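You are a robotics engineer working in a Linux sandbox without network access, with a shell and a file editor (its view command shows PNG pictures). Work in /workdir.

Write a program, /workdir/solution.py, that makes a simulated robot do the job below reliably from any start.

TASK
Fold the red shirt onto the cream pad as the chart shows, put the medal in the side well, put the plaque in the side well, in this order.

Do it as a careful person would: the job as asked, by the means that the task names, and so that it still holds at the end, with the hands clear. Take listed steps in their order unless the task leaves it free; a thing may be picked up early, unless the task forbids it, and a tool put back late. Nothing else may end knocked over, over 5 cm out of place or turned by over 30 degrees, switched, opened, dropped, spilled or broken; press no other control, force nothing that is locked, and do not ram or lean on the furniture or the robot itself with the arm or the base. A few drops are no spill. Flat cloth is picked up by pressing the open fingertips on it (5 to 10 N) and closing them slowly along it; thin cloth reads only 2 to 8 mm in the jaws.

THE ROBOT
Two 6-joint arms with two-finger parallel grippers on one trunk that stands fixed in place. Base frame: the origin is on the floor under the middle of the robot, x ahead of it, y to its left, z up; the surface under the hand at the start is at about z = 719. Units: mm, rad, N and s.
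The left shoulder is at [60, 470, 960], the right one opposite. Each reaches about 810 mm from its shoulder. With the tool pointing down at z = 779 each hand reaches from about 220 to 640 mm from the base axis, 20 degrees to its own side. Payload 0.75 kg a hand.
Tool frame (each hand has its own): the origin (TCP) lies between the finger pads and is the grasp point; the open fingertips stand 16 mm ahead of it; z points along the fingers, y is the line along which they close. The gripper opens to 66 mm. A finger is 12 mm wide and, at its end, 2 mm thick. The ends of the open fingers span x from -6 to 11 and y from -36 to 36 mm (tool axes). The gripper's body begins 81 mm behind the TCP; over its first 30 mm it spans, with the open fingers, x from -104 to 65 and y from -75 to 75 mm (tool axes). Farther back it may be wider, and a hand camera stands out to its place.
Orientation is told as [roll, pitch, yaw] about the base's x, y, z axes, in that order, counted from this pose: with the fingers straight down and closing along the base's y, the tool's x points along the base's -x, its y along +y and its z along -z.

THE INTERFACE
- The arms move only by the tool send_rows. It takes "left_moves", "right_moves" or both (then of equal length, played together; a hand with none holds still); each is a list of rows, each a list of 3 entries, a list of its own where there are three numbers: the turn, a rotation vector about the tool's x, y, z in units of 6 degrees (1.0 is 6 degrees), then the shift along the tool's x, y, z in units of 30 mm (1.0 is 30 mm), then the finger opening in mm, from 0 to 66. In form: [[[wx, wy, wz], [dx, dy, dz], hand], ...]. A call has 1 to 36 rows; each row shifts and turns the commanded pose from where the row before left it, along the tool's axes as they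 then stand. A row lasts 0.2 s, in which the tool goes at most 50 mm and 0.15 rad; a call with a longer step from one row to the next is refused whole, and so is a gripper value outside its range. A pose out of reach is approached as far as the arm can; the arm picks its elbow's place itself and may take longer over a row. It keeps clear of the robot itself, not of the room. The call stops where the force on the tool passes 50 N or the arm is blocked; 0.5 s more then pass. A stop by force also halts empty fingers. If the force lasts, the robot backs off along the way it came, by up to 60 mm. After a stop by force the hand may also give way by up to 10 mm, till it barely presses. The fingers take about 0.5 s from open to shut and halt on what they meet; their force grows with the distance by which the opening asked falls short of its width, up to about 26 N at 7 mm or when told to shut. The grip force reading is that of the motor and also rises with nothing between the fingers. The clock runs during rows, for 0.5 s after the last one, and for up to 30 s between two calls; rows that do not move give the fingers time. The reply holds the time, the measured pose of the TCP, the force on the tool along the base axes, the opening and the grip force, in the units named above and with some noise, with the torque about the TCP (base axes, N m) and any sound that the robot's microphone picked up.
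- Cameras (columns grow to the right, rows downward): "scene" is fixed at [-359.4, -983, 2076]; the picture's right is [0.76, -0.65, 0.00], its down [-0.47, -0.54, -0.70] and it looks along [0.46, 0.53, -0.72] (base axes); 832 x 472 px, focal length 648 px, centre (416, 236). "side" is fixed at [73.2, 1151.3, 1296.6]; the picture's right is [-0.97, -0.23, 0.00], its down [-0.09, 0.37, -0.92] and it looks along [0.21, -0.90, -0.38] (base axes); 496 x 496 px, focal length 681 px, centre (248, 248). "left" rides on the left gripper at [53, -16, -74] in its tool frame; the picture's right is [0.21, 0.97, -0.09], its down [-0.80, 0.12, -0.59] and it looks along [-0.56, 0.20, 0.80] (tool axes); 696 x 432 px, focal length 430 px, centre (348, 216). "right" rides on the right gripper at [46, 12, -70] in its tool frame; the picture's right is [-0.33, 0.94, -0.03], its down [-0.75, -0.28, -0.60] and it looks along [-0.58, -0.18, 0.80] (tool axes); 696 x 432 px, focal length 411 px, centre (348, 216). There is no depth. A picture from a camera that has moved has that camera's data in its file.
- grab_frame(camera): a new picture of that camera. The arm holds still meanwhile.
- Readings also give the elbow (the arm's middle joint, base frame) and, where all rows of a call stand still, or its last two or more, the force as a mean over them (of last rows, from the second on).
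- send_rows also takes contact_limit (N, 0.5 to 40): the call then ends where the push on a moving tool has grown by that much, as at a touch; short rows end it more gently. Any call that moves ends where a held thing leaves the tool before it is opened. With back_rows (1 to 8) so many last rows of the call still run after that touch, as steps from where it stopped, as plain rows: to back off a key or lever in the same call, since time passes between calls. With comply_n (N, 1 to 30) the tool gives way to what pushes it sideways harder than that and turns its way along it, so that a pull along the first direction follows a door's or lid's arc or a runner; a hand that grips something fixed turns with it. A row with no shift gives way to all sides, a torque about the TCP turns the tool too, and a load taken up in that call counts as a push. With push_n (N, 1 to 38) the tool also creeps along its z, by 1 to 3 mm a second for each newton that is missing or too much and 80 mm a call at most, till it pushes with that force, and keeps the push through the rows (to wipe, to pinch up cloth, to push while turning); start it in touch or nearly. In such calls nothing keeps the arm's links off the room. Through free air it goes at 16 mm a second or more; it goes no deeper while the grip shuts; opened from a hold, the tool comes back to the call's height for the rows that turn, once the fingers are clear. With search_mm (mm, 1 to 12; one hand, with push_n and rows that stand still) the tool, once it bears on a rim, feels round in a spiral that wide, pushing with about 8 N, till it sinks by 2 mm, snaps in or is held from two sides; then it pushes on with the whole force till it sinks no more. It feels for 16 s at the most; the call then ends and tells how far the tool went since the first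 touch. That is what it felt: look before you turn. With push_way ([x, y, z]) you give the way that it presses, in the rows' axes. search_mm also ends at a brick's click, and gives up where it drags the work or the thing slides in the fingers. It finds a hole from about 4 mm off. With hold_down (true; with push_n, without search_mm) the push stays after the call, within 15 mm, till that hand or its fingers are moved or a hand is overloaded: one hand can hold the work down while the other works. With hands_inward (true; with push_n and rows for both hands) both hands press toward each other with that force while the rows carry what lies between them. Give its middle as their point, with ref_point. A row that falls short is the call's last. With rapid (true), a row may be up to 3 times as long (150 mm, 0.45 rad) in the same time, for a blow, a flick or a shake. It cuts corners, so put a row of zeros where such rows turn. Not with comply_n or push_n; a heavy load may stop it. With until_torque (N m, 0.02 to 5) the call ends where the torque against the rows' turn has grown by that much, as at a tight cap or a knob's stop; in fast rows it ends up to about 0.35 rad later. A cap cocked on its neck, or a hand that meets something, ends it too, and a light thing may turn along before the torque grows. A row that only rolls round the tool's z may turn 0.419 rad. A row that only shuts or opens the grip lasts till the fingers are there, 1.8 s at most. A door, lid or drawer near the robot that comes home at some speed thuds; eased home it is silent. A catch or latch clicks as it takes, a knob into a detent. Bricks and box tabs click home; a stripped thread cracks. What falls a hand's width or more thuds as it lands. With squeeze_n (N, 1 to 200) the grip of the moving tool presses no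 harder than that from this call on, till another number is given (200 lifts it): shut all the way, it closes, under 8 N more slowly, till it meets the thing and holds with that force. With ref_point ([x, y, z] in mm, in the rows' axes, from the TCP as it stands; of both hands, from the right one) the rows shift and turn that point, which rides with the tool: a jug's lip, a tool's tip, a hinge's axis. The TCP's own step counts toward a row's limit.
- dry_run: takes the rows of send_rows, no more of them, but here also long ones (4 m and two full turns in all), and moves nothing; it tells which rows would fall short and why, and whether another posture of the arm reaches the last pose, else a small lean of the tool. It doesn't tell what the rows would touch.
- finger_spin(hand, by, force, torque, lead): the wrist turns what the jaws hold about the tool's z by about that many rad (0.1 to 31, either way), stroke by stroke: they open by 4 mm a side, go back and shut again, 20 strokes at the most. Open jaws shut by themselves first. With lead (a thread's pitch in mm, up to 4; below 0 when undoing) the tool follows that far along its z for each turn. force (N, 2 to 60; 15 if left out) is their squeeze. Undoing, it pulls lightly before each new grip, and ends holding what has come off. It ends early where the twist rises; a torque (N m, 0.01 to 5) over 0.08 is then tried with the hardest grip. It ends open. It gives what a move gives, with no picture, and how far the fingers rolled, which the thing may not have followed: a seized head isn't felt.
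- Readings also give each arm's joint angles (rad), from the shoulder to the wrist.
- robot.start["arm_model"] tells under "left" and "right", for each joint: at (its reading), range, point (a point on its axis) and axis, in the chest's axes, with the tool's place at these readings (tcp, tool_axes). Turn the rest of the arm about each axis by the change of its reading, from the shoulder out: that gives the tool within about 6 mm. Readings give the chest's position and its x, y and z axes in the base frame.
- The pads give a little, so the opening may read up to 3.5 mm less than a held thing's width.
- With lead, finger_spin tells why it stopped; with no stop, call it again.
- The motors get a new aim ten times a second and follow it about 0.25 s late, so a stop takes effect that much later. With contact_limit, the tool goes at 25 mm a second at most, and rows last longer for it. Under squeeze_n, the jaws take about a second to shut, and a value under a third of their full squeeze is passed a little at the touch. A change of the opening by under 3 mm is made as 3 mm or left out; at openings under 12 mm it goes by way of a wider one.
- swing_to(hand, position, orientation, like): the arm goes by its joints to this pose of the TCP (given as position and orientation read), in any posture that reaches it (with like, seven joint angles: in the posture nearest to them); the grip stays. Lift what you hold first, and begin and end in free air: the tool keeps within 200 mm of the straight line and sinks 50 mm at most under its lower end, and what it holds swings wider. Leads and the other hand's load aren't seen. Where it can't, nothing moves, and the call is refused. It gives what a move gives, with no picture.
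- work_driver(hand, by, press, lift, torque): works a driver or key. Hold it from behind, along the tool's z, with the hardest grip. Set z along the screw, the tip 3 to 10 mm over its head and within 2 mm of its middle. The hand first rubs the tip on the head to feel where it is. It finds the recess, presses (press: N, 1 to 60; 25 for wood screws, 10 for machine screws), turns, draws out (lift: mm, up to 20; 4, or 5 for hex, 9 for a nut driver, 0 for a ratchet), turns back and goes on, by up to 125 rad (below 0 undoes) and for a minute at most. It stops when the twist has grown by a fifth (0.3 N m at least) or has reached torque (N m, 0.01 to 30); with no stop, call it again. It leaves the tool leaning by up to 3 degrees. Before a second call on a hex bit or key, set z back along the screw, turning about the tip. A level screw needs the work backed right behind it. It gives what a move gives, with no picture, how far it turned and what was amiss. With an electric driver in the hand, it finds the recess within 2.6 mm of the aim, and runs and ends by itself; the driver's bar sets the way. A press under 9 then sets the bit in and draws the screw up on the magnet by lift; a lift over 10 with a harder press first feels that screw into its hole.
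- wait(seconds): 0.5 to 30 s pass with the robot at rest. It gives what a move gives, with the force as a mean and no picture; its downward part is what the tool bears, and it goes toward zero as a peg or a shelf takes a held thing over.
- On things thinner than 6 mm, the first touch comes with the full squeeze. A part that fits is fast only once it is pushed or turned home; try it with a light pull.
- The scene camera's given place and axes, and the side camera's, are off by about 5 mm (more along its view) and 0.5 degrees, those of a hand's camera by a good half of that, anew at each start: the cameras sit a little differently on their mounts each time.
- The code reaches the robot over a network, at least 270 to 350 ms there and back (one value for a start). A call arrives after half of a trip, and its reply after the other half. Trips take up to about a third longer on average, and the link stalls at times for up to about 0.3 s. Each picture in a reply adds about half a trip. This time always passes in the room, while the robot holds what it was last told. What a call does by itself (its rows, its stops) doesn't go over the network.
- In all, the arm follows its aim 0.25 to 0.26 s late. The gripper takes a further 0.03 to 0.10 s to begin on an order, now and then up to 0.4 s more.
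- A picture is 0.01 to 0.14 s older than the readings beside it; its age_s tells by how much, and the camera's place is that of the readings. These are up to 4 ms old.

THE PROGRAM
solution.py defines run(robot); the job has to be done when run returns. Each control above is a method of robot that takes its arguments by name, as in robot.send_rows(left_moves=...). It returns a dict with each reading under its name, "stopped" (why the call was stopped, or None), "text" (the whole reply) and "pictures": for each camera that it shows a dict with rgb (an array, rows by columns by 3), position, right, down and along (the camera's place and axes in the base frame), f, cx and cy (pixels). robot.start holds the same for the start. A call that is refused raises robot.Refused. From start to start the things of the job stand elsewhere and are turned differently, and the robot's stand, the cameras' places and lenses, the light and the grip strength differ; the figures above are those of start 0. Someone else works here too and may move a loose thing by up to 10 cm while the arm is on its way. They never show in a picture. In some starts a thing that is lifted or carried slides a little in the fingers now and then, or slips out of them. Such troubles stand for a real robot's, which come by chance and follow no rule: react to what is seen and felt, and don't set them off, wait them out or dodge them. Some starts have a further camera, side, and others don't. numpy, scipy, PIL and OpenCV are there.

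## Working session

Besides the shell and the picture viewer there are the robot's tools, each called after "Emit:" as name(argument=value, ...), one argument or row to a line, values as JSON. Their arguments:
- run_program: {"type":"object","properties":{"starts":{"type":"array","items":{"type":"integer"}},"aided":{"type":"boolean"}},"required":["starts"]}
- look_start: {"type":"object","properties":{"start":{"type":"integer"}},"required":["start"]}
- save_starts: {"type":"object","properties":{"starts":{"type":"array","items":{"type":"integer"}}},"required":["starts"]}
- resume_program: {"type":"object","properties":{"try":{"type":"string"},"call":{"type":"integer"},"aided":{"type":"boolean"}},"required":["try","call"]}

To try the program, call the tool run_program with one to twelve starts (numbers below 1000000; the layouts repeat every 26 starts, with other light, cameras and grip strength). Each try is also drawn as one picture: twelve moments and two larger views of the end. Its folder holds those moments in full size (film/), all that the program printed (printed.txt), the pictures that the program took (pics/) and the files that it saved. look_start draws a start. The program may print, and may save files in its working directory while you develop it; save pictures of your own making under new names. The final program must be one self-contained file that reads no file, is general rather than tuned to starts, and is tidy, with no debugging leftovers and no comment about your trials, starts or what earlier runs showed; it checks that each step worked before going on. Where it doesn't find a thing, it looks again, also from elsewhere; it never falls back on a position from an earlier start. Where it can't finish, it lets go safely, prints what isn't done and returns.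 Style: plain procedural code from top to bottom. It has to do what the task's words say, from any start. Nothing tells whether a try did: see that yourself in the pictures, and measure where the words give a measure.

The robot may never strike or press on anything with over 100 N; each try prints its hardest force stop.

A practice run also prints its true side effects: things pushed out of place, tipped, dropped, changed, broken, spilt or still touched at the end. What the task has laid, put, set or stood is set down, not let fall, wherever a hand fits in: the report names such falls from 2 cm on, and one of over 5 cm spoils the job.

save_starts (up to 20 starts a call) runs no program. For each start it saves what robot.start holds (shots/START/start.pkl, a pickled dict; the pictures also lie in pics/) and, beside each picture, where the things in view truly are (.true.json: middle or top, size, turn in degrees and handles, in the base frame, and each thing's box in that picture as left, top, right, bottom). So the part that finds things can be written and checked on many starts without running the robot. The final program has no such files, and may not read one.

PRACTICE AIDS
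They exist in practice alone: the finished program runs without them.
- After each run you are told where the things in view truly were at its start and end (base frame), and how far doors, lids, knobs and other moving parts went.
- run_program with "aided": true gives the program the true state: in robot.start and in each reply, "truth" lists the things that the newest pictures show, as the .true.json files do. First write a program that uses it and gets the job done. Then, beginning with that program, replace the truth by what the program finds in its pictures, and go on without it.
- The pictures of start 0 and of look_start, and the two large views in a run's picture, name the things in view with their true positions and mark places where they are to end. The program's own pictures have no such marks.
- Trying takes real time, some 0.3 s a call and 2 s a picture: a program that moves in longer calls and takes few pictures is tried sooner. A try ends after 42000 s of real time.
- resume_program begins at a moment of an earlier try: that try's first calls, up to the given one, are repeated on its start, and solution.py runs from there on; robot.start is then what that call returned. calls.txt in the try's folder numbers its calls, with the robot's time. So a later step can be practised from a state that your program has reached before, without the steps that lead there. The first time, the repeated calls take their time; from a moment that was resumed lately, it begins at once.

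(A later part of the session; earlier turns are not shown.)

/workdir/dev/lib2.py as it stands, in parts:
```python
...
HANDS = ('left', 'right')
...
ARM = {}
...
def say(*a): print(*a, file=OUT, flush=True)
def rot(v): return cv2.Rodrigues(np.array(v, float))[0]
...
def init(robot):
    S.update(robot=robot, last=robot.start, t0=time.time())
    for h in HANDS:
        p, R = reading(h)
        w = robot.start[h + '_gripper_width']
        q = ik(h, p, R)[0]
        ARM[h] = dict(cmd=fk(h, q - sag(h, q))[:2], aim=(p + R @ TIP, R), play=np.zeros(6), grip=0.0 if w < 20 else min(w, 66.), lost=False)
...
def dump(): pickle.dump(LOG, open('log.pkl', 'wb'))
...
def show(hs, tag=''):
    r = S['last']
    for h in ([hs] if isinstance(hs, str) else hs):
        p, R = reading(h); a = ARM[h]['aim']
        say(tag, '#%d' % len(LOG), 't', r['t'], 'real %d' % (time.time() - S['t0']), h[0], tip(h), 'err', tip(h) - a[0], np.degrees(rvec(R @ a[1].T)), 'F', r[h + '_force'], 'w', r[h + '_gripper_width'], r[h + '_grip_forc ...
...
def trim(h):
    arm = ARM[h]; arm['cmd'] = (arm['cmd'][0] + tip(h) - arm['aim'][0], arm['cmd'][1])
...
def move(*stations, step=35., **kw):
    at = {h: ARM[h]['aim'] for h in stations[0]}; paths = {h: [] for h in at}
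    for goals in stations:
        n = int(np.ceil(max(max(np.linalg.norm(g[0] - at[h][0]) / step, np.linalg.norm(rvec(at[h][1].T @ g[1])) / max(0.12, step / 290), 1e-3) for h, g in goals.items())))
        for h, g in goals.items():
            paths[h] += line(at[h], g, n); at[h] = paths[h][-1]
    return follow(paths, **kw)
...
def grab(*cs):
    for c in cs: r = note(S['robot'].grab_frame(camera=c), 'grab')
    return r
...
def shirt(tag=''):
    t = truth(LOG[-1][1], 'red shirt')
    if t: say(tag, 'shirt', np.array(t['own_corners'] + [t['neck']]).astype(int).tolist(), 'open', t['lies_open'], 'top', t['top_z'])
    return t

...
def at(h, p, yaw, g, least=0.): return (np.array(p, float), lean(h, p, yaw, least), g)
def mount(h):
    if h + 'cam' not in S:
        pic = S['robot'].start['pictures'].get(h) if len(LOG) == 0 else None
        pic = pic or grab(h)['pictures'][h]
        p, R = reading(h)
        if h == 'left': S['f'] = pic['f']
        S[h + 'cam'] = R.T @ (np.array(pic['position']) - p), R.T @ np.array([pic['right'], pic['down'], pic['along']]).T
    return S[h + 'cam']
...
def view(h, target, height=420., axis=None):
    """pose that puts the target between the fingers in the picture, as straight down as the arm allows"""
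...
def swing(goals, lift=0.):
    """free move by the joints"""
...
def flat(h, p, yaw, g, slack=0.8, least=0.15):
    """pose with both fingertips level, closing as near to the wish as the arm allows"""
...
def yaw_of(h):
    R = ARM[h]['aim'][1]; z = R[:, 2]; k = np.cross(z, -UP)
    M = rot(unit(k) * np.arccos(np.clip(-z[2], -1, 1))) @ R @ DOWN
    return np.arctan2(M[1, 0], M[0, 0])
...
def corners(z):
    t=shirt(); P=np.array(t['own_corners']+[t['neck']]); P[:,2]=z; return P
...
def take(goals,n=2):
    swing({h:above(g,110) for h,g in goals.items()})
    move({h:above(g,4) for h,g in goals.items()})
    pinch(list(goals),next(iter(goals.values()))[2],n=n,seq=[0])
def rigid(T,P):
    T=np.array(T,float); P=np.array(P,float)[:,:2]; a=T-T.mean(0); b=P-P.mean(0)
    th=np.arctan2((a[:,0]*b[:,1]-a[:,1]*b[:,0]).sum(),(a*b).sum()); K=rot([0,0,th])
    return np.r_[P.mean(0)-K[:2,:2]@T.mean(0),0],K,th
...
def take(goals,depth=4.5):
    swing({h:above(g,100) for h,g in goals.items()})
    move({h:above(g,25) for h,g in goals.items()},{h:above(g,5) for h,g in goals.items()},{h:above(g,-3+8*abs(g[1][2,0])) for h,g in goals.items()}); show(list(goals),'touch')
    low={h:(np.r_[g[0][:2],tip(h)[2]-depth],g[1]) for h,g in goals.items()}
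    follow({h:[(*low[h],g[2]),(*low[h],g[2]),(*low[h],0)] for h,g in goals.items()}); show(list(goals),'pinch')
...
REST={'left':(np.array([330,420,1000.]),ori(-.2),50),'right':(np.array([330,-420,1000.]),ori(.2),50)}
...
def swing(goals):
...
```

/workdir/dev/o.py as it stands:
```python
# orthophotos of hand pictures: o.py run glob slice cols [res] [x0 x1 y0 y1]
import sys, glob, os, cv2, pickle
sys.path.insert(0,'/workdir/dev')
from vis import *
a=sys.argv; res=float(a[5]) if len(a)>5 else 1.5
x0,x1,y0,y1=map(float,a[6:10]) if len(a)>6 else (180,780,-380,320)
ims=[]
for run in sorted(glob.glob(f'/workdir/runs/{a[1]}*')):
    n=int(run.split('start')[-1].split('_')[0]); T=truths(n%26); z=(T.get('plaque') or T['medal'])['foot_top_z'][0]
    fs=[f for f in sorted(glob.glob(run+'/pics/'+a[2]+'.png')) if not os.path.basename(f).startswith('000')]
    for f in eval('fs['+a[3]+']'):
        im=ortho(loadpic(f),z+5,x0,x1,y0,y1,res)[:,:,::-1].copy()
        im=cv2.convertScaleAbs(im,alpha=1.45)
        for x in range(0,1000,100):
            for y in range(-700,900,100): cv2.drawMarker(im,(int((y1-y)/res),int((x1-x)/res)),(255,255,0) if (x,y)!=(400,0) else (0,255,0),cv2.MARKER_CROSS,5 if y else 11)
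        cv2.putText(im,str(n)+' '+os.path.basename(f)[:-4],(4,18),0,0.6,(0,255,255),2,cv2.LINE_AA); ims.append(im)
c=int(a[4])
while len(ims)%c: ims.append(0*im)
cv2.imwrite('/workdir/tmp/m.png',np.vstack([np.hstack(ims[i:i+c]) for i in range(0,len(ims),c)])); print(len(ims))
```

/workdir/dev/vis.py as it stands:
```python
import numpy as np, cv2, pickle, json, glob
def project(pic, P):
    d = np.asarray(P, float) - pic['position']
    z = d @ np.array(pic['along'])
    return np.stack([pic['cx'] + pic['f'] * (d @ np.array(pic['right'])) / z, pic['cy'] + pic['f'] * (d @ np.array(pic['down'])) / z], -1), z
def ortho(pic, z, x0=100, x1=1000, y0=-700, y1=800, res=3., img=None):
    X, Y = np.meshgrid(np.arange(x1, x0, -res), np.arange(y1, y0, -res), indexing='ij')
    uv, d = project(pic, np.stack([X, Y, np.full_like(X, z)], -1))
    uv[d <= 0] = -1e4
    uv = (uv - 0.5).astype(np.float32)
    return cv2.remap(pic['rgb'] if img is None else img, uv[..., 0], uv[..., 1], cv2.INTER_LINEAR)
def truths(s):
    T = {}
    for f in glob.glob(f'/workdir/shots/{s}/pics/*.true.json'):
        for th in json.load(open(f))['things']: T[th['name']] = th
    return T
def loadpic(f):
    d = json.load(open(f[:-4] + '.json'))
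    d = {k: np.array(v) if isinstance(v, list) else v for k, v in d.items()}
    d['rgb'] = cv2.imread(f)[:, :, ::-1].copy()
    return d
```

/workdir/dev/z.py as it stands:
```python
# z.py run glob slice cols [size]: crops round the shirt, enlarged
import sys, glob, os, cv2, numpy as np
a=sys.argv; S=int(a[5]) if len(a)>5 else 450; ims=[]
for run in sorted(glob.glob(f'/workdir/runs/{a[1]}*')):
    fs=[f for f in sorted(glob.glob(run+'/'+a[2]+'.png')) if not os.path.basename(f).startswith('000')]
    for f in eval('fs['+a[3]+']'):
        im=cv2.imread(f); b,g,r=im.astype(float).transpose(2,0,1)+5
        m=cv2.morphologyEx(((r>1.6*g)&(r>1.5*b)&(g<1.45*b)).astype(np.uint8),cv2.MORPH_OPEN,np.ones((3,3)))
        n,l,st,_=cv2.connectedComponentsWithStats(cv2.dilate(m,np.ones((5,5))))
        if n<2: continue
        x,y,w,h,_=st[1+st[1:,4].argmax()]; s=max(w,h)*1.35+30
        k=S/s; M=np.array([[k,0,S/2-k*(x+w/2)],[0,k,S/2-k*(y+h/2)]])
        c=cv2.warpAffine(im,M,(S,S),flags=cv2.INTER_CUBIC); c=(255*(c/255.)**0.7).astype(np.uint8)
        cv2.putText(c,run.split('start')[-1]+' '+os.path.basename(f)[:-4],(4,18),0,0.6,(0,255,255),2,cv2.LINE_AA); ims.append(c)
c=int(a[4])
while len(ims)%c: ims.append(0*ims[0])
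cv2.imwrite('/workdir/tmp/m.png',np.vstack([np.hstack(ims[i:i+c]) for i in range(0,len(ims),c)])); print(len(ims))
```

View /workdir/tmp/m.png

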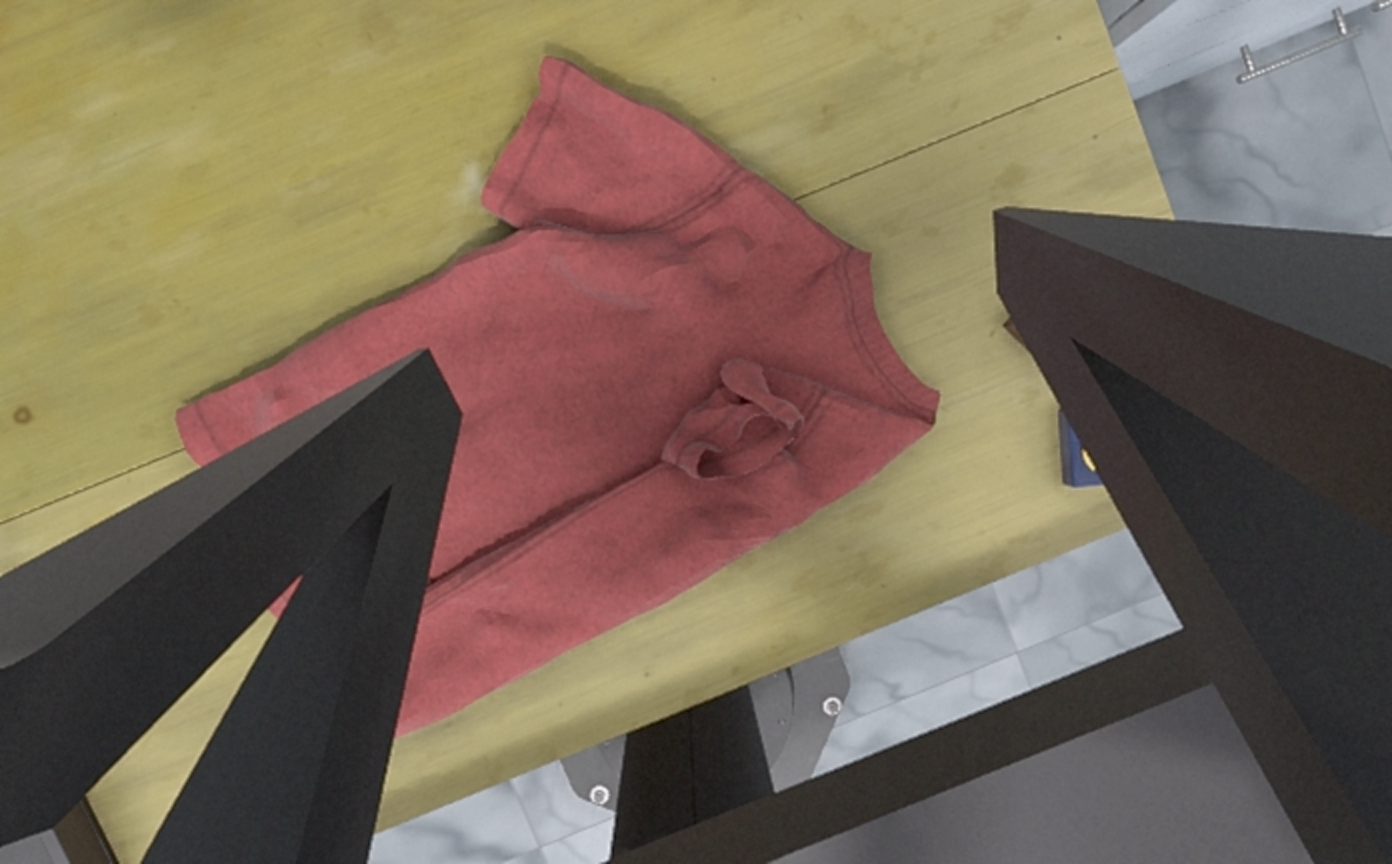

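```bash
cd /workdir && python3 dev/o.py 036 '06*' ':' 2 1 200 700 -350 250
```

```text
2
```

View /workdir/tmp/m.png

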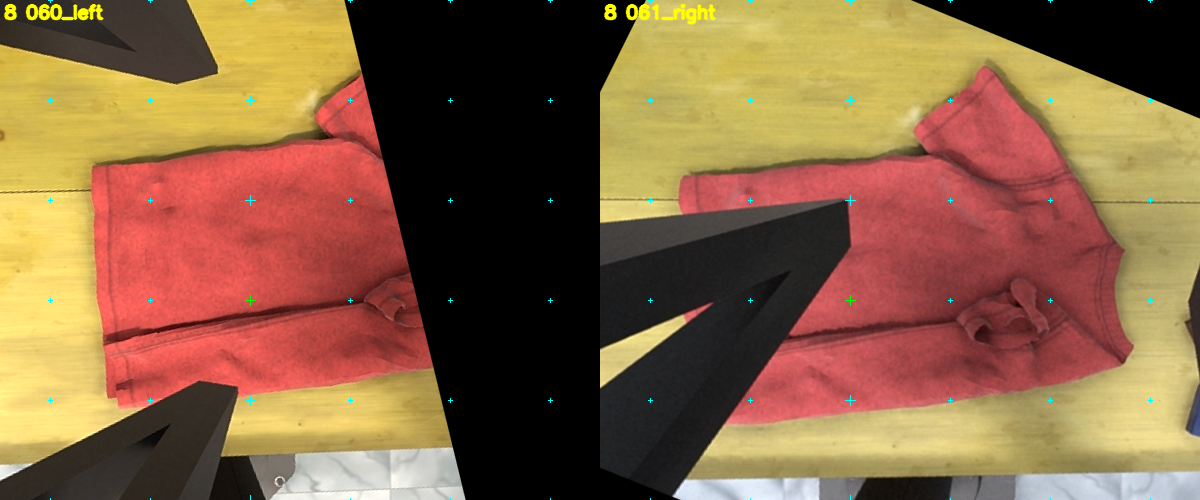

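```bash
cd /workdir && cat > dev/f13.py <<'EOF'
def run_(robot):
    init(robot); mount('left'); mount('right'); z=724; th=2.007; K=rot([0,0,th])
    yl,yr=yaw_of('left'),yaw_of('right'); turn=np.pi-th
    xf=290; yh=140; ft=137; fh=50; sep=305
    def side(xl,zl,xr,zr,tw=0,g=0): return {'left':at('left',[xf+xl,yh-16,z+zl],yl+turn,g,.3),'right':at('right',[xf+xr,yh-16-sep,z+zr],yr+turn-tw,g,.3)}
    move({'left':at('left',ARM['left']['aim'][0]+K@[-30,0,70],yl,0,.3),'right':at('right',ARM['right']['aim'][0]+K@[-70,0,140],yr,0,.3)}); trim('left'); trim('right')
    m={'left':at('left',[560,160,z+270],yl+turn*.5,0,.3),'right':at('right',[560-sep*.53,160-sep*.85,z+330],yr+turn*.5-1.4,0,.3)}
    move(m,side(260,fh+400,260,ft+360,2.8)); show(HANDS); shirt(); grab('side','scene')
    move(side(390,fh+375,390,ft+360,2.8),side(345,fh+325,345,ft+320,2.8),side(40,fh+45,40,ft+45,1.4),side(-30,fh-5,-75,ft-25)); shirt(); grab('side','scene')
    move(side(-15,32,-40,72),side(10,32,20,64),side(30,25,80,50),side(44,16,125,25),side(46,11,135,13)); show(HANDS); shirt(); grab('side')
    move(side(46,11,135,13,0,20),side(60,11,150,13,0,20),side(80,13,180,15,0,20),side(80,90,180,90,0,20))
    swing({'left':REST['left'],'right':view('right',[430,-80,z],540,np.array([1,0,0]))}); grab('right','side')
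    C,D,B,A,N=corners(z)
    o,K,th=rigid([[-150,0],[-245,330],[0,415]],[D,B,N]); o[2]=z; say('frame',o,th,[(K.T@(p-o))[:2] for p in (C,D,B,A,N)])
    take({'right':flat('right',B+K@[18,-5,0],th%(2*np.pi)-np.pi+.9,36),'left':flat('left',D+K@[10,16,0],-np.pi/2,36)})
    yl,yr=yaw_of('left'),yaw_of('right'); say(yl,yr)
    def side(xl,zl,xr,zr,g=0): return {'left':at('left',o+K@[-90+xl,16,zl],yl,g,.3),'right':at('right',o+K@[-90+xr,325,zr],yr,g,.3)}
    move(side(-35,25,-100,55),side(-15,34,-40,72),side(10,32,20,68),side(30,25,80,55),side(44,16,125,30),side(46,11,135,18)); show(HANDS); shirt(); grab('side')
    move(side(46,11,135,18,20),side(60,11,150,18,20),side(80,13,175,20,20),side(80,90,175,90,20))
    swing({'left':REST['left'],'right':view('right',[400,-80,z],500,np.array([1,0,0]))}); grab('right','side'); shirt()
    dump()
EOF
cat dev/lib2.py dev/f13.py > solution.py
```

```text
(no output)
```

Emit:
resume_program(
  try="036_start8",
  call=29,
  aided=true,
)

```text
start 8: the program ran to its end; ended at 110 s after 25 calls; force stops 0; side effects: none; picture: runs/037_start8/film.png
truly, at the start (base frame, mm): red shirt middle [399.0, -20.0, 746.0], its own corners (two of the hem, then the upper outer ends) [[344.0, -24.0, 727.0], [405.0, -16.0, 726.0], [408.0, -90.0, 726.0], [400.0, 103.0, 726.0]], the middle of its top edge [455.0, -4.0, 726.0], 22% lying open; medal middle [324.0, -254.0, 735.0], turned -107.0 degrees; side well top [395.0, 351.0, 730.0], turned -89.0 degrees; plaque middle [437.0, -257.0, 733.0], turned -157.0 degrees; shadow box middle [392.0, 461.0, 740.0], turned -89.0 degrees
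truly, at the end (base frame, mm): red shirt middle [411.0, -34.0, 738.0], its own corners (two of the hem, then the upper outer ends) [[393.0, 172.0, 738.0], [416.0, 180.0, 750.0], [360.0, -140.0, 752.0], [437.0, -152.0, 750.0]], the middle of its top edge [462.0, -123.0, 740.0], 40% lying open; medal middle [287.0, -383.0, 735.0], turned -106.0 degrees; plaque middle [371.0, -395.0, 733.0], turned -155.0 degrees; shadow box middle [392.0, 461.0, 740.0], turned -89.0 degrees; pad middle [391.0, 504.0, 738.0]
truly, parts that move: white frame strut turns from 0 (shut) to 38 (open) degrees: 38.4 at the start, 38.4 to 38.4 on the way, 38.4 at the end
```

```bash
cd /workdir && cat runs/037_start8/out.txt | cut -c1-150; python3 dev/z.py 037 'pics/*' '-10:' 4 420
```

```text
 #4 t 69.1 real 49 l [ 555.7  122.9 1190.3] err [ 5.7 -1.1 16.3] [-0.   0.   0.5] F [-0.9, 0.2, -0.6] w 2.3 29.5 
 #4 t 69.1 real 49 r [ 550.3 -179.1 1220.2] err [ 0.3  1.9 -0.8] [-0.1  0.4  0.3] F [-4.1, -2.8, -3.3] w 2.5 29.1 
 shirt [[559, 132, 1184], [567, 167, 910], [562, -123, 764], [553, -166, 1221], [596, -222, 995]] open 0.15 top 1237.0
 shirt [[264, 136, 772], [528, 140, 734], [625, -182, 733], [208, -191, 829], [427, -172, 747]] open 0.76 top 843.0
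 #10 t 81.2 real 135 l [334.2 123.4 742.9] err [-1.8 -0.6  7.9] [ 0.8  1.2 -0.1] F [-1.5, 0.6, 0.8] w 2.3 28.9 
 #10 t 81.2 real 135 r [ 424.  -175.6  739.8] err [-1.   5.4  2.8] [ 0.3 -0.   0.5] F [-2.7, -0.8, 3.1] w 2.3 29.2 
 shirt [[339, 136, 738], [528, 143, 733], [634, -177, 733], [417, -190, 744], [459, -149, 748]] open 0.61 top 773.0
 shirt [[361, 124, 739], [523, 146, 733], [654, -164, 733], [464, -183, 754], [474, -149, 748]] open 0.61 top 772.0
frame [402.8 183.6 724. ] -3.0765364218457796 [array([45.6, 56.7]), array([-117.5,   45.3]), array([-228.1,  363.2]), array([-37.2, 369.8]), array([-4
touch #18 t 93.6 real 177 r [ 640.1 -158.8  733.5] err [4.4 1.4 9.5] [ 0.5 -0.6 -0.2] F [-4.7, -2.9, 5.5] w 36.1 0.1 
touch #18 t 93.6 real 177 l [513.7 128.4 725.2] err [-0.4 -1.   3. ] [ 0.5  1.1 -0.2] F [-0.9, 0.7, 5.6] w 36.5 0.4 
pinch #19 t 95.3 real 189 r [ 640.8 -158.8  733.1] err [5.1 1.4 6.1] [ 0.5 -1.  -0.2] F [5.0, 2.7, 2.2] w 2.1 28.6 
pinch #19 t 95.3 real 189 l [514.2 126.2 726. ] err [ 0.2 -3.2  7.3] [-0.   1.   0.1] F [-4.3, 2.9, 7.5] w 2.3 29.0 
-1.5707963267948968 0.8650562317440134
 #20 t 98.6 real 212 l [449.1 173.6 737.4] err [1.4 3.1 2.4] [0.6 1.3 0.6] F [1.5, 0.2, 0.9] w 2.3 28.8 
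 #20 t 98.6 real 212 r [ 381.7 -143.3  742.2] err [2.6 0.4 0.2] [ 0.3 -0.4 -0.2] F [0.8, 0.7, 3.7] w 2.1 28.8 
 shirt [[393, 172, 738], [448, 186, 752], [388, -136, 740], [427, -158, 749], [461, -124, 738]] open 0.39 top 772.0
 shirt [[393, 172, 738], [416, 180, 750], [360, -140, 752], [437, -152, 750], [462, -123, 740]] open 0.4 top 771.0
12
```

View /workdir/tmp/m.png

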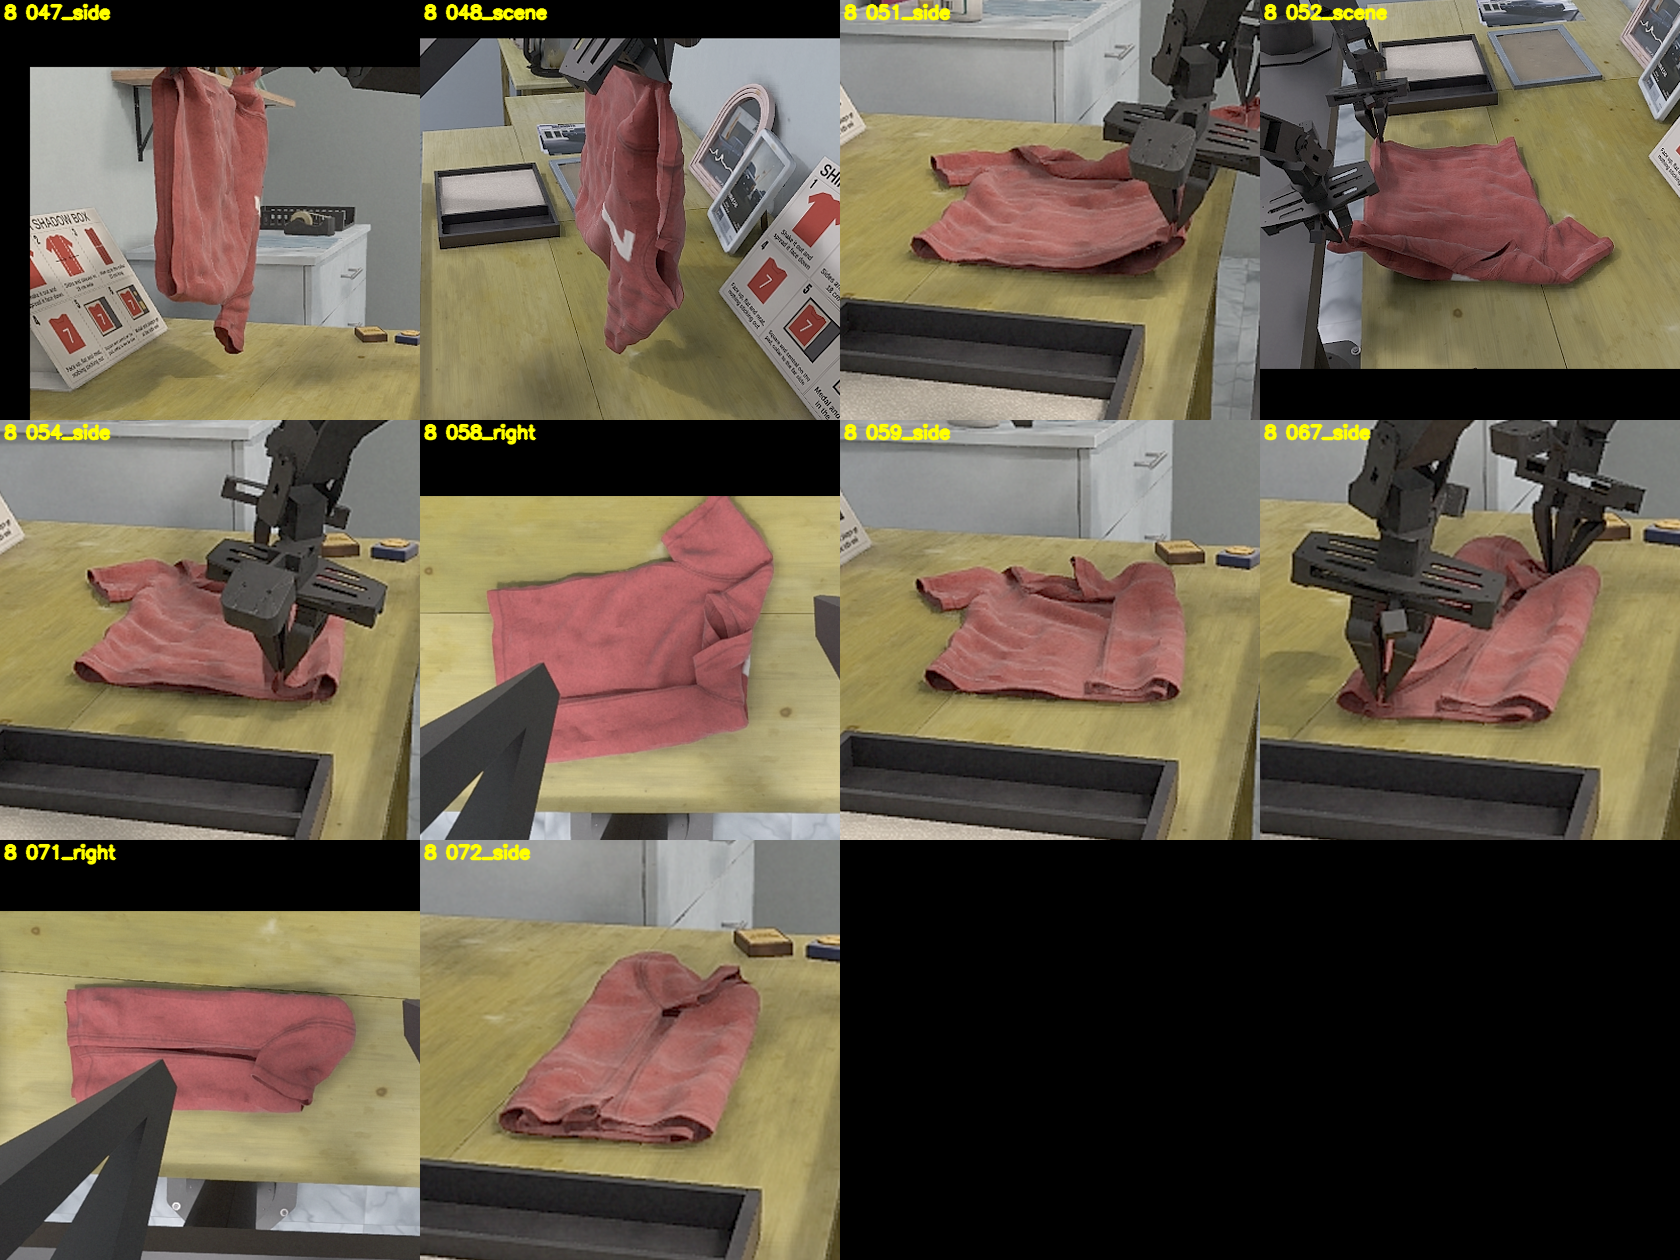

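```bash
cd /workdir && cat dev/ba4.py; sed -n 1,60p dev/ba3.py; ls runs | tr '\n' ' '; ls runs/006_start*/pics | head -60 | tr '\n' ' '
```

```text
import sys
src=open('dev/ba2.py').read(); exec(src[:src.index('def f(x)')])
x0=pickle.load(open(f'tmp/bax{s}.pkl','rb'))
keep=np.linalg.norm(resid(x0[:,:3]/57.3,x0[:,3:],z).reshape(-1,2),axis=1)<2.5
M=M[keep];I=I[keep];J=J[keep]
def basis(p,parts):
    h=p['name']; tp,tR=p['pose']; ax,pts=joints(h,p['q'])
    Jm=np.vstack([ax.T/57.3,np.cross(ax,tp-pts).T/57.3]); cols=[]; sig=[]
    cols+=list(Jm.T); sig+=[1,1.5,1,3,3,3]
    cols+=[np.r_[tR[:,k]/57.3,0,0,0] for k in range(2)]+[np.r_[0,0,0,tR[:,k]] for k in range(3)]; sig+=[.3]*2+[3]*3
    if 'w' in parts: cols+=list(np.eye(6)[3:]); sig+=[10]*3
    coms=[(pts[1]+pts[2])/2,(pts[2]+pts[3])/2,pts[3]+tR[:,2]*80]; ms=[.8,.75,1.0]
    tau=np.array([sum(m*np.cross(c-pts[k],[0,0,-9.81e-3])@ax[k] for c,m in list(zip(coms,ms))[min(max(k-1,0),2):]) for k in range(6)])
    if 'g' in parts: cols+=[Jm[:,k]*tau[k] for k in (1,2,3,4)]; sig+=[.2,.3,3,3]
    return np.array(cols).T,np.array(sig,float)
for parts in ['','w','wg']:
    B=[basis(p,parts) for p in pics[:-1]]; m=len(B[0][1]); sig=np.r_[B[0][1],B[0][1],.4,.4,.4,5,5,5,0.5]
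    A=np.zeros((n,6,2*m+7))
    for i,p in enumerate(pics[:-1]):
        o=0 if p['name']=='left' else m; A[i,:,o:o+m]=B[i][0]
    A[-1,:,2*m:2*m+6]=np.diag([1/57.3]*3+[1]*3)
    def g(x): y=A@x; return resid(y[:,:3],y[:,3:],z+x[-1])
    x=least_squares(lambda x:np.r_[rob(g(x))/2,x/sig],np.zeros(2*m+7)).x
    print(parts,'res',np.percentile(abs(g(x)),[50,90]),'dz',x[-1].round(1))
    if parts!='wg': print('  L',x[:m]);print('  R',x[m:2*m]);print('  S',x[2*m:-1])
e=np.linalg.norm(g(x).reshape(-1,2),axis=1)
print(np.array([np.median(e[(I==i)|(J==i)]) for i in range(n)]).round(1))
y=A@x; print('tcp err L',y[:20,3:].mean(0),y[:20,3:].std(0),'R',y[20:40,3:].mean(0),y[20:40,3:].std(0))
import sys
src=open('dev/ba2.py').read(); exec(src[:src.index('def f(x)')])
def basis(p,parts):
    h=p['name']; tp,tR=p['pose']; ax,pts=joints(h,p['q'])
    Jm=np.vstack([ax.T/57.3,np.cross(ax,tp-pts).T/57.3]); cols=[]; sig=[]
    if 't' in parts:
        cols+=[np.r_[tR[:,k]/57.3,0,0,0] for k in range(3)]+[np.r_[0,0,0,tR[:,k]] for k in range(3)]; sig+=[3]*3+[3]*3
    if 'o' in parts: cols+=list(Jm.T[:5]); sig+=[1]*5
    coms=[(pts[1]+pts[2])/2,(pts[2]+pts[3])/2,pts[3]+tR[:,2]*80]; ms=[.8,.75,1.0]
    tau=np.array([sum(m*np.cross(c-pts[k],[0,0,-9.81e-3])@ax[k] for c,m in list(zip(coms,ms))[min(max(k-1,0),2):]) for k in range(6)])
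    if 'g' in parts: cols+=[Jm[:,k]*tau[k] for k in (1,2,3,4)]; sig+=[.2,.3,3,3]
    if 'b' in parts: cols+=[Jm[:,k]*np.tanh(tau[k]/0.05) for k in (3,4)]; sig+=[1,1]
    return np.array(cols).T,np.array(sig,float)
for parts in ['t','to','tg','tog','togb']:
    B=[basis(p,parts) for p in pics[:-1]]; m=len(B[0][1]); sig=np.r_[B[0][1],B[0][1],.4,.4,.4,5,5,5,8]
    A=np.zeros((n,6,2*m+7))
    for i,p in enumerate(pics[:-1]):
        o=0 if p['name']=='left' else m; A[i,:,o:o+m]=B[i][0]
    A[-1,:,2*m:2*m+6]=np.diag([1/57.3]*3+[1]*3)
    def g(x): y=A@x; return resid(y[:,:3],y[:,3:],z+x[-1])
    x=least_squares(lambda x:np.r_[rob(g(x))/4,x/sig],np.zeros(2*m+7)).x
    print(parts,'res',np.percentile(abs(g(x)),[50,90]),'dz',x[-1].round(1))
    if parts in('t','tog'): print('  L',x[:m]);print('  R',x[m:2*m]);print('  S',x[2*m:-1])
003_start8 004_start8 005_start8 006_start14 006_start24 006_start3 006_start8 007_start8 008_start13 008_start14 008_start20 008_start24 008_start4 008_start8 009_start8 010_start8 011_start24 011_start4 011_start8 013_start34 013_start60 013_start8 014_start34 014_start60 014_start8 015_start8 016_start34 016_start60 016_start8 017_start34 017_start60 017_start8 018_start34 018_start60 018_start8 019_start34 019_start60 019_start8 020_start34 020_start60 020_start8 021_start8 022_start8 023_start8 024_start8 025_start8 026_start8 027_start8 028_start8 029_start8 030_start8 031_start8 032_start60 033_start8 034_start8 035_start8 036_start8 037_start8 runs/006_start14/pics: 000_left.json 000_left.png 000_right.json 000_right.png 000_scene.json 000_scene.png 000_side.json 000_side.png 004_left.json 004_left.png 006_left.json 006_left.png 008_left.json 008_left.png 011_left.json 011_left.png 013_left.json 013_left.png 014_scene.json 014_scene.png 016_left.json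 016_left.png 018_left.json 018_left.png 021_left.json 021_left.png 024_left.json 024_left.png 026_left.json 026_left.png 027_scene.json 027_scene.png 029_left.json 029_left.png 032_left.json 032_left.png 034_left.json 034_left.png 036_left.json 036_left.png 039_left.json 039_left.png 040_scene.json 040_scene.png 042_left.json 042_left.png 045_left.json 045_left.png 047_left.json 047_left.png 049_left.json 049_left.png 052_left.json 052_left.png 053_scene.json 053_scene.png 057_right.json 057_right.png 059_right.json 
```

```bash
cd /workdir && cat dev/ba.py; cat dev/ba2.py; for s in 8 14 24 3; do python3 dev/ba4.py $s 2>&1 | cut -c1-200; done; cat shots/8/pics/000_scene.true.json | head -c 2500
```

```text
import sys
exec(open('dev/lib0.py').read()); exec(open('dev/vis.py').read())
from scipy.optimize import least_squares
from scipy.spatial import cKDTree
from scipy.sparse import lil_matrix
s=int(sys.argv[1])
L=pickle.load(open(f'runs/006_start{s}/log.pkl','rb')); T=truths(s); z=T['medal']['foot_top_z'][0]
pics=[]
for tag,r,c in L:
    if tag!='grab': last=r; continue
    for k,p in r['pictures'].items():
        p=dict(p); p['name']=k
        if k!='scene': p['q']=np.array(last[k+'_joint angles']); p['pose']=pose_of(last,k)
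        pics.append(p)
pics=[p for p in pics if p['name']!='scene']+[pics[-1]]
fm={}
for h in('left','right'):
    v=np.percentile([p['rgb'].max(2) for p in pics if p['name']==h],80,axis=0)
    fm[h]=cv2.erode((v>85).astype(np.uint8),np.ones((11,11),np.uint8),borderValue=0)
fm['scene']=np.ones((472,832),np.uint8)
sift=cv2.SIFT_create(1500,contrastThreshold=0.006)
res=1.
for p in pics:
    g=cv2.cvtColor(p['rgb'],cv2.COLOR_RGB2GRAY)
    o=ortho(p,z,res=res,img=cv2.GaussianBlur(g,(0,0),0.7),x0=150,x1=900,y0=-600,y1=650); m=ortho(p,z,res=res,img=fm[p['name']],x0=150,x1=900,y0=-600,y1=650)
    kp=sift.detect(o,m); dist=cv2.distanceTransform(m,cv2.DIST_L2,3)
    kp=list({k.pt:k for k in kp if dist[int(k.pt[1]),int(k.pt[0])]>2.5*k.size}.values())
    for k in kp: k.angle=0
    kp,de=sift.compute(o,kp)
    P=np.array([[900-k.pt[1]*res,650-k.pt[0]*res,z] for k in kp]); p['P']=P; p['de']=de
    d=P-p['position']; p['d']=d/np.linalg.norm(d,axis=1)[:,None]
M=[]
for i,a in enumerate(pics):
    for j,b in enumerate(pics[:i]):
        D=np.linalg.norm(a['P'][:,None,:2]-b['P'][None,:,:2],axis=2)
        E=(a['de']**2).sum(1)[:,None]+(b['de']**2).sum(1)[None]-2*a['de']@b['de'].T
        E[D>80]=1e9
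        k=E.argmin(1); e=np.partition(E,1,axis=1)
        ok=(e[:,0]<0.6*e[:,1])&(e[:,0]<250**2)&(E.argmin(0)[k]==np.arange(len(k)))
        ia=np.nonzero(ok)[0]; ib=k[ok]
        if len(ia)<10: continue
        H,inl=cv2.findHomography(a['P'][ia,:2],b['P'][ib,:2],cv2.RANSAC,1.5)
        if H is None or inl.sum()<10: continue
        inl=inl.ravel()>0
        for u,v in list(zip(ia[inl],ib[inl]))[:60]: M.append((i,j,*a['d'][u],*b['d'][v]))
M=np.array(M); I=M[:,0].astype(int); J=M[:,1].astype(int)
print(len(M),np.bincount(np.r_[I,J],minlength=len(pics)))
for p in pics: p.pop('rgb')
pickle.dump((pics,M,z),open(f'tmp/ba{s}.pkl','wb'))
import sys
exec(open('dev/lib0.py').read())
from scipy.optimize import least_squares
np.set_printoptions(precision=2,suppress=True,linewidth=170)
s=int(sys.argv[1]); pics,M,z=pickle.load(open(f'tmp/ba{s}.pkl','rb'))
M=M[::3]
I=M[:,0].astype(int); J=M[:,1].astype(int); n=len(pics)
C=np.array([p['position'] for p in pics]); TCP=np.array([p['pose'][0] if 'pose' in p else p['position'] for p in pics])
def joints(h,q):
    s=SIDE[h]; o=np.array([60,-470*s,960.]); R=rot([0,0,s*q[0]])
    ax=[np.array([0,0,1.]),R[:,1],R[:,1]]; e=o+R@rot([0,q[1],0])@[60,0,300]; pts=[o,o,e]
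    R=R@rot([0,q[1]+q[3],0]); w=e+300*R[:,2]; ax.append(R[:,2]); R=R@rot([0,0,s*q[4]]); ax.append(R[:,1]); R=R@rot([0,q[5],0]); ax.append(R[:,2]); pts+=[w,w,w]
    return np.array(ax),np.array(pts)
def resid(W,V,zz):
    R=Rot.from_rotvec(W).as_matrix(); c=TCP+V+np.einsum('nij,nj->ni',R,C-TCP)
    out=[]
    for K,d in((I,M[:,2:5]),(J,M[:,5:8])):
        d=np.einsum('nij,nj->ni',R[K],d); out.append((c[K]+d*((zz-c[K,2])/d[:,2])[:,None])[:,:2])
    return (out[0]-out[1]).ravel()
def rob(r): return r/(1+(r/1.)**2)**.25
def f(x):
    x=x.reshape(n,6); return np.r_[rob(resid(x[:,:3]/57.3,x[:,3:],z)),x[:,:3].ravel()/4,x[:,3:].ravel()/1.5]
x=least_squares(f,np.zeros(6*n),max_nfev=15).x.reshape(n,6)
print('free',np.median(abs(resid(x[:,:3]/57.3,x[:,3:],z))))
for p,v in list(zip(pics,x))[:-1]:
    ax,pts=joints(p['name'],p['q'])
    Jm=np.vstack([ax.T,np.cross(ax,p['pose'][0]-pts).T/57.3])
    if len(sys.argv)>2: print(p['name'][0],p['q'][[0,1,3,4,5,6]],'w',v[:3],'tool',p['pose'][1].T@v[:3],'v',v[3:])
pickle.dump(x,open(f'tmp/bax{s}.pkl','wb'))
 res [0.38 1.2 ] dz -0.7
  L [ 0.77  0.05 -0.27 -2.74  0.93  1.78 -0.29  0.26  1.54  2.71  3.67]
  R [ 0.52  0.6  -0.55 -2.28  1.36 -1.04  0.32 -0.33 -5.31 -2.32  0.22]
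  S [ 0.26  0.31  0.15 -1.9   2.38 -9.16]
w res [0.37 1.19] dz 0.1
  L [ 0.33  0.02 -0.26 -2.73  0.93  1.76 -0.3   0.26  1.52  2.68  3.79  7.91  0.56  0.8 ]
  R [ 0.15  0.63 -0.51 -2.27  1.29 -1.    0.32 -0.28 -5.48 -2.28  0.37  1.33 -0.56  1.86]
  S [ 0.26  0.35 -0.24 -2.31  0.   -7.78]
wg res [0.36 1.16] dz 0.1
[0.6 0.9 0.6 0.5 0.5 0.6 0.5 0.8 0.5 0.7 0.6 0.6 0.6 0.7 0.6 0.7 0.6 0.6 0.6 0.5 0.7 0.8 0.7 2.1 0.7 0.8 0.7 0.6 0.7 0.7 0.8 1.  0.8 0.8 0.7 0.7 0.7 1.  0.8 0.8 0.7]
tcp err L [ 1.52 -1.44 -0.33] [2.28 2.64 2.04] R [ 4.68 -5.02 -2.54] [4.55 4.12 3.21]
 res [0.49 3.19] dz 1.5
  L [ 0.87 -0.25  0.21 -1.49  2.22  4.54 -0.13  0.22 -0.32  0.48  0.67]
  R [-0.3   0.01 -0.29  1.78  1.24  2.54  0.26 -0.33  2.25  0.94 -5.9 ]
  S [-0.4  -0.41 -0.04  0.73 -0.87  1.76]
w res [0.52 3.01] dz -0.0
  L [ 0.45 -0.59  0.28 -1.51  2.26  4.49 -0.14  0.23 -0.36  0.35  0.89  1.5   3.56 -3.99]
  R [-0.51 -0.09 -0.17  1.81  1.09  2.62  0.28 -0.21  1.82  1.35 -5.61 -3.72  0.07 -0.61]
  S [-0.37 -0.39 -0.12  0.55 -0.91  1.71]
wg res [0.54 2.99] dz 0.0
[1.8 1.2 0.9 7.  2.2 2.2 0.9 1.2 2.  1.3 1.3 2.6 1.  2.2 7.2 1.5 0.9 1.1 5.4 1.2 0.5 0.5 0.9 0.5 0.6 0.6 0.5 0.7 0.7 0.5 0.5 0.4 0.6 0.6 0.5 0.4 0.5 0.9 0.8 0.5 0.7]
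tcp err L [-6.75  8.33 -1.79] [1.7  2.5  1.79] R [-8.03 -0.34  7.02] [2.6  1.85 2.07]
 res [0.33 1.13] dz 0.5
  L [-0.38  0.16 -0.28  0.46  0.53  3.02  0.17  0.39  1.41  2.69  3.08]
  R [-1.05 -0.27  0.32  2.46  0.81  1.77  0.38  0.05  1.06 -1.63 -1.8 ]
  S [ 0.09  0.28  0.08 -0.28  4.55 -3.58]
w res [0.33 1.13] dz 0.1
  L [-0.25 -0.02 -0.25  0.45  0.61  3.01  0.17  0.38  1.33  2.67  2.92  0.34 -3.98 -2.2 ]
  R [-0.89 -0.24  0.33  2.47  0.78  1.78  0.39  0.06  1.05 -1.58 -1.76  2.71 -4.31  0.07]
  S [ 0.04  0.28  0.22 -0.76  2.07 -4.59]
wg res [0.32 1.11] dz 0.0
[ 0.7  0.7  0.7  0.6  2.7  1.  11.2  0.8  0.6  0.7  0.6  0.5  0.8  0.7  0.6  0.7  0.6  1.   0.6  0.7  0.6  0.6  0.5  0.6  0.6  0.7  0.5  0.6  0.5  0.5  0.5  0.6  0.6
  0.6  0.6  0.6  0.6  0.6  0.6  0.5  0.8]
tcp err L [-2.03 -2.73 -3.17] [2.51 2.   0.89] R [-1.27 -7.04  2.54] [1.43 1.47 2.68]
 res [1.56 4.43] dz 4.1
  L [ 1.09  0.11 -0.07 -4.93  0.35  3.62 -0.14 -0.62  3.57  2.08  5.12]
  R [-0.2   2.3  -1.75 -1.57  3.29  0.7  -0.24 -0.76  3.53 -2.12 -2.51]
  S [ 0.45  0.37 -0.03  3.04 -0.55 -4.54]
w res [0.72 3.39] dz 0.0
  L [  1.19  -2.51   0.62  -4.94   1.19   3.53  -0.06  -0.12   0.79   2.46  -0.75  -3.41   4.45 -29.41]
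  R [ 0.11  3.78 -1.15 -1.39  2.09  1.03 -0.1  -0.35  2.76 -0.29 -2.48  1.33  3.71 16.05]
  S [ 0.23  0.41  0.    0.52 -2.04  2.92]
wg res [0.66 3.19] dz 0.0
[6.  0.7 3.  7.3 0.6 0.7 0.9 0.8 2.2 0.8 0.8 0.7 8.6 0.9 0.8 0.8 2.3 0.6 0.7 3.6 2.4 1.2 6.1 1.5 2.5 1.4 2.3 2.7 2.3 3.8 1.  2.  1.9 2.5 1.8 1.3 4.3 1.4 1.6 1.2 2.6]
tcp err L [-11.45   2.09 -10.89] [2.92 3.01 2.77] R [-0.07 -3.3  -5.81] [3.12 2.24 4.89]
{"time_s": 0.0, "things": [{"name": "red shirt", "centre": [399.0, -20.0, 746.0], "corners": [[510.0, -30.0, 735.0], [390.0, 108.0, 730.0], [290.0, 3.0, 739.0], [368.0, -110.0, 741.0]], "top_z": 789.0, "own_corners": [[344.0, -24.0, 727.0], [405.0, -16.0, 726.0], [408.0, -90.0, 726.0], [400.0, 103.0, 726.0]], "lies_open": 0.22, "neck": [455.0, -4.0, 726.0], "box": [320, 246, 451, 338]}, {"name": "medal", "centre": [324.0, -254.0, 735.0], "size": [51.0, 51.0, 21.0], "yaw": -107.0, "tilt": 0, "foot_top_z": [725.0, 745.0], "box": [329, 397, 373, 436]}, {"name": "side well", "top": [395.0, 351.0, 730.0], "size": [76.0, 238.0], "yaw": -89.0}, {"name": "plaque", "centre": [437.0, -257.0, 733.0], "size": [53.0, 72.0, 17.0], "yaw": -157.0, "tilt": 0, "foot_top_z": [725.0, 742.0], "box": [402, 379, 461, 437]}, {"name": "shadow box", "centre": [392.0, 461.0, 740.0], "size": [319.0, 260.0, 32.0], "yaw": -89.0, "tilt": 0, "foot_top_z": [724.0, 756.0], "box": [303, 123, 424, 209]}]}
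```

```bash
cd /workdir && cat dev/f8.py; cat runs/030_start8/out.txt | cut -c1-170; tail -22 runs/030_start8/calls.txt | tr '\n' ';'; python3 dev/z.py 030 'pics/*' '-8:' 4 420
```

```text
def run_(robot):
    init(robot); mount('right'); z=724
    def P(x,h,w): return {'left':np.array([x,94+w,z+h]),'right':np.array([x+6,-52-w,z+h])}
    carry(P(540,60,4),P(590,35,8),P(615,22,8)); show(HANDS); shirt(); grab('side')
    move({h:rel(h,0*UP,24) for h in HANDS},{h:rel(h,0*UP,24) for h in HANDS})
    y={h:yaw_of(h) for h in HANDS}
    move(*[{h:at(h,p,y[h],24,.15) for h,p in s.items()} for s in (P(635,18,4),P(675,15,4),P(680,80,4))])
    swing({'right':view('right',[540,20,z],420),'left':REST['left']}); grab('right','side','scene'); shirt()
    dump()
 #2 t 149.8 real 25 l [624.7  92.7 742.3] err [ 2.7 -1.3 -1.7] [-0.1  0.4 -0.3] F [1.3, -1.2, 2.1] w 2.7 28.9 
 #2 t 149.8 real 25 r [625.9 -54.3 740.9] err [-2.1 -2.3 -3.1] [-0.4  0.5  0. ] F [0.1, -0.5, 1.5] w 3.1 29.1 
 shirt [[652, 59, 738], [653, -9, 739], [554, -25, 733], [575, 31, 739], [605, 18, 756]] open 0.25 top 774.0
 shirt [[651, 60, 733], [653, -7, 735], [551, -24, 733], [572, 32, 738], [641, 25, 765]] open 0.25 top 790.0
54 133.5 s send_rows;55 133.9 s grab_frame;56 136.7 s send_rows;57 138.6 s send_rows;58 140.5 s send_rows;59 140.8 s grab_frame;60 141.4 s grab_frame;61 143.7 s send_rows;62 144.1 s grab_frame;63 144.6 s grab_frame;64 146.9 s send_rows;65 147.3 s grab_frame;66 149.8 s send_rows;67 150.1 s grab_frame;68 150.7 s grab_frame;69 152.3 s send_rows;70 152.7 s grab_frame;71 154.4 s send_rows;72 158.2 s send_rows;73 158.5 s grab_frame;74 159.1 s grab_frame;75 159.6 s grab_frame;8
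```

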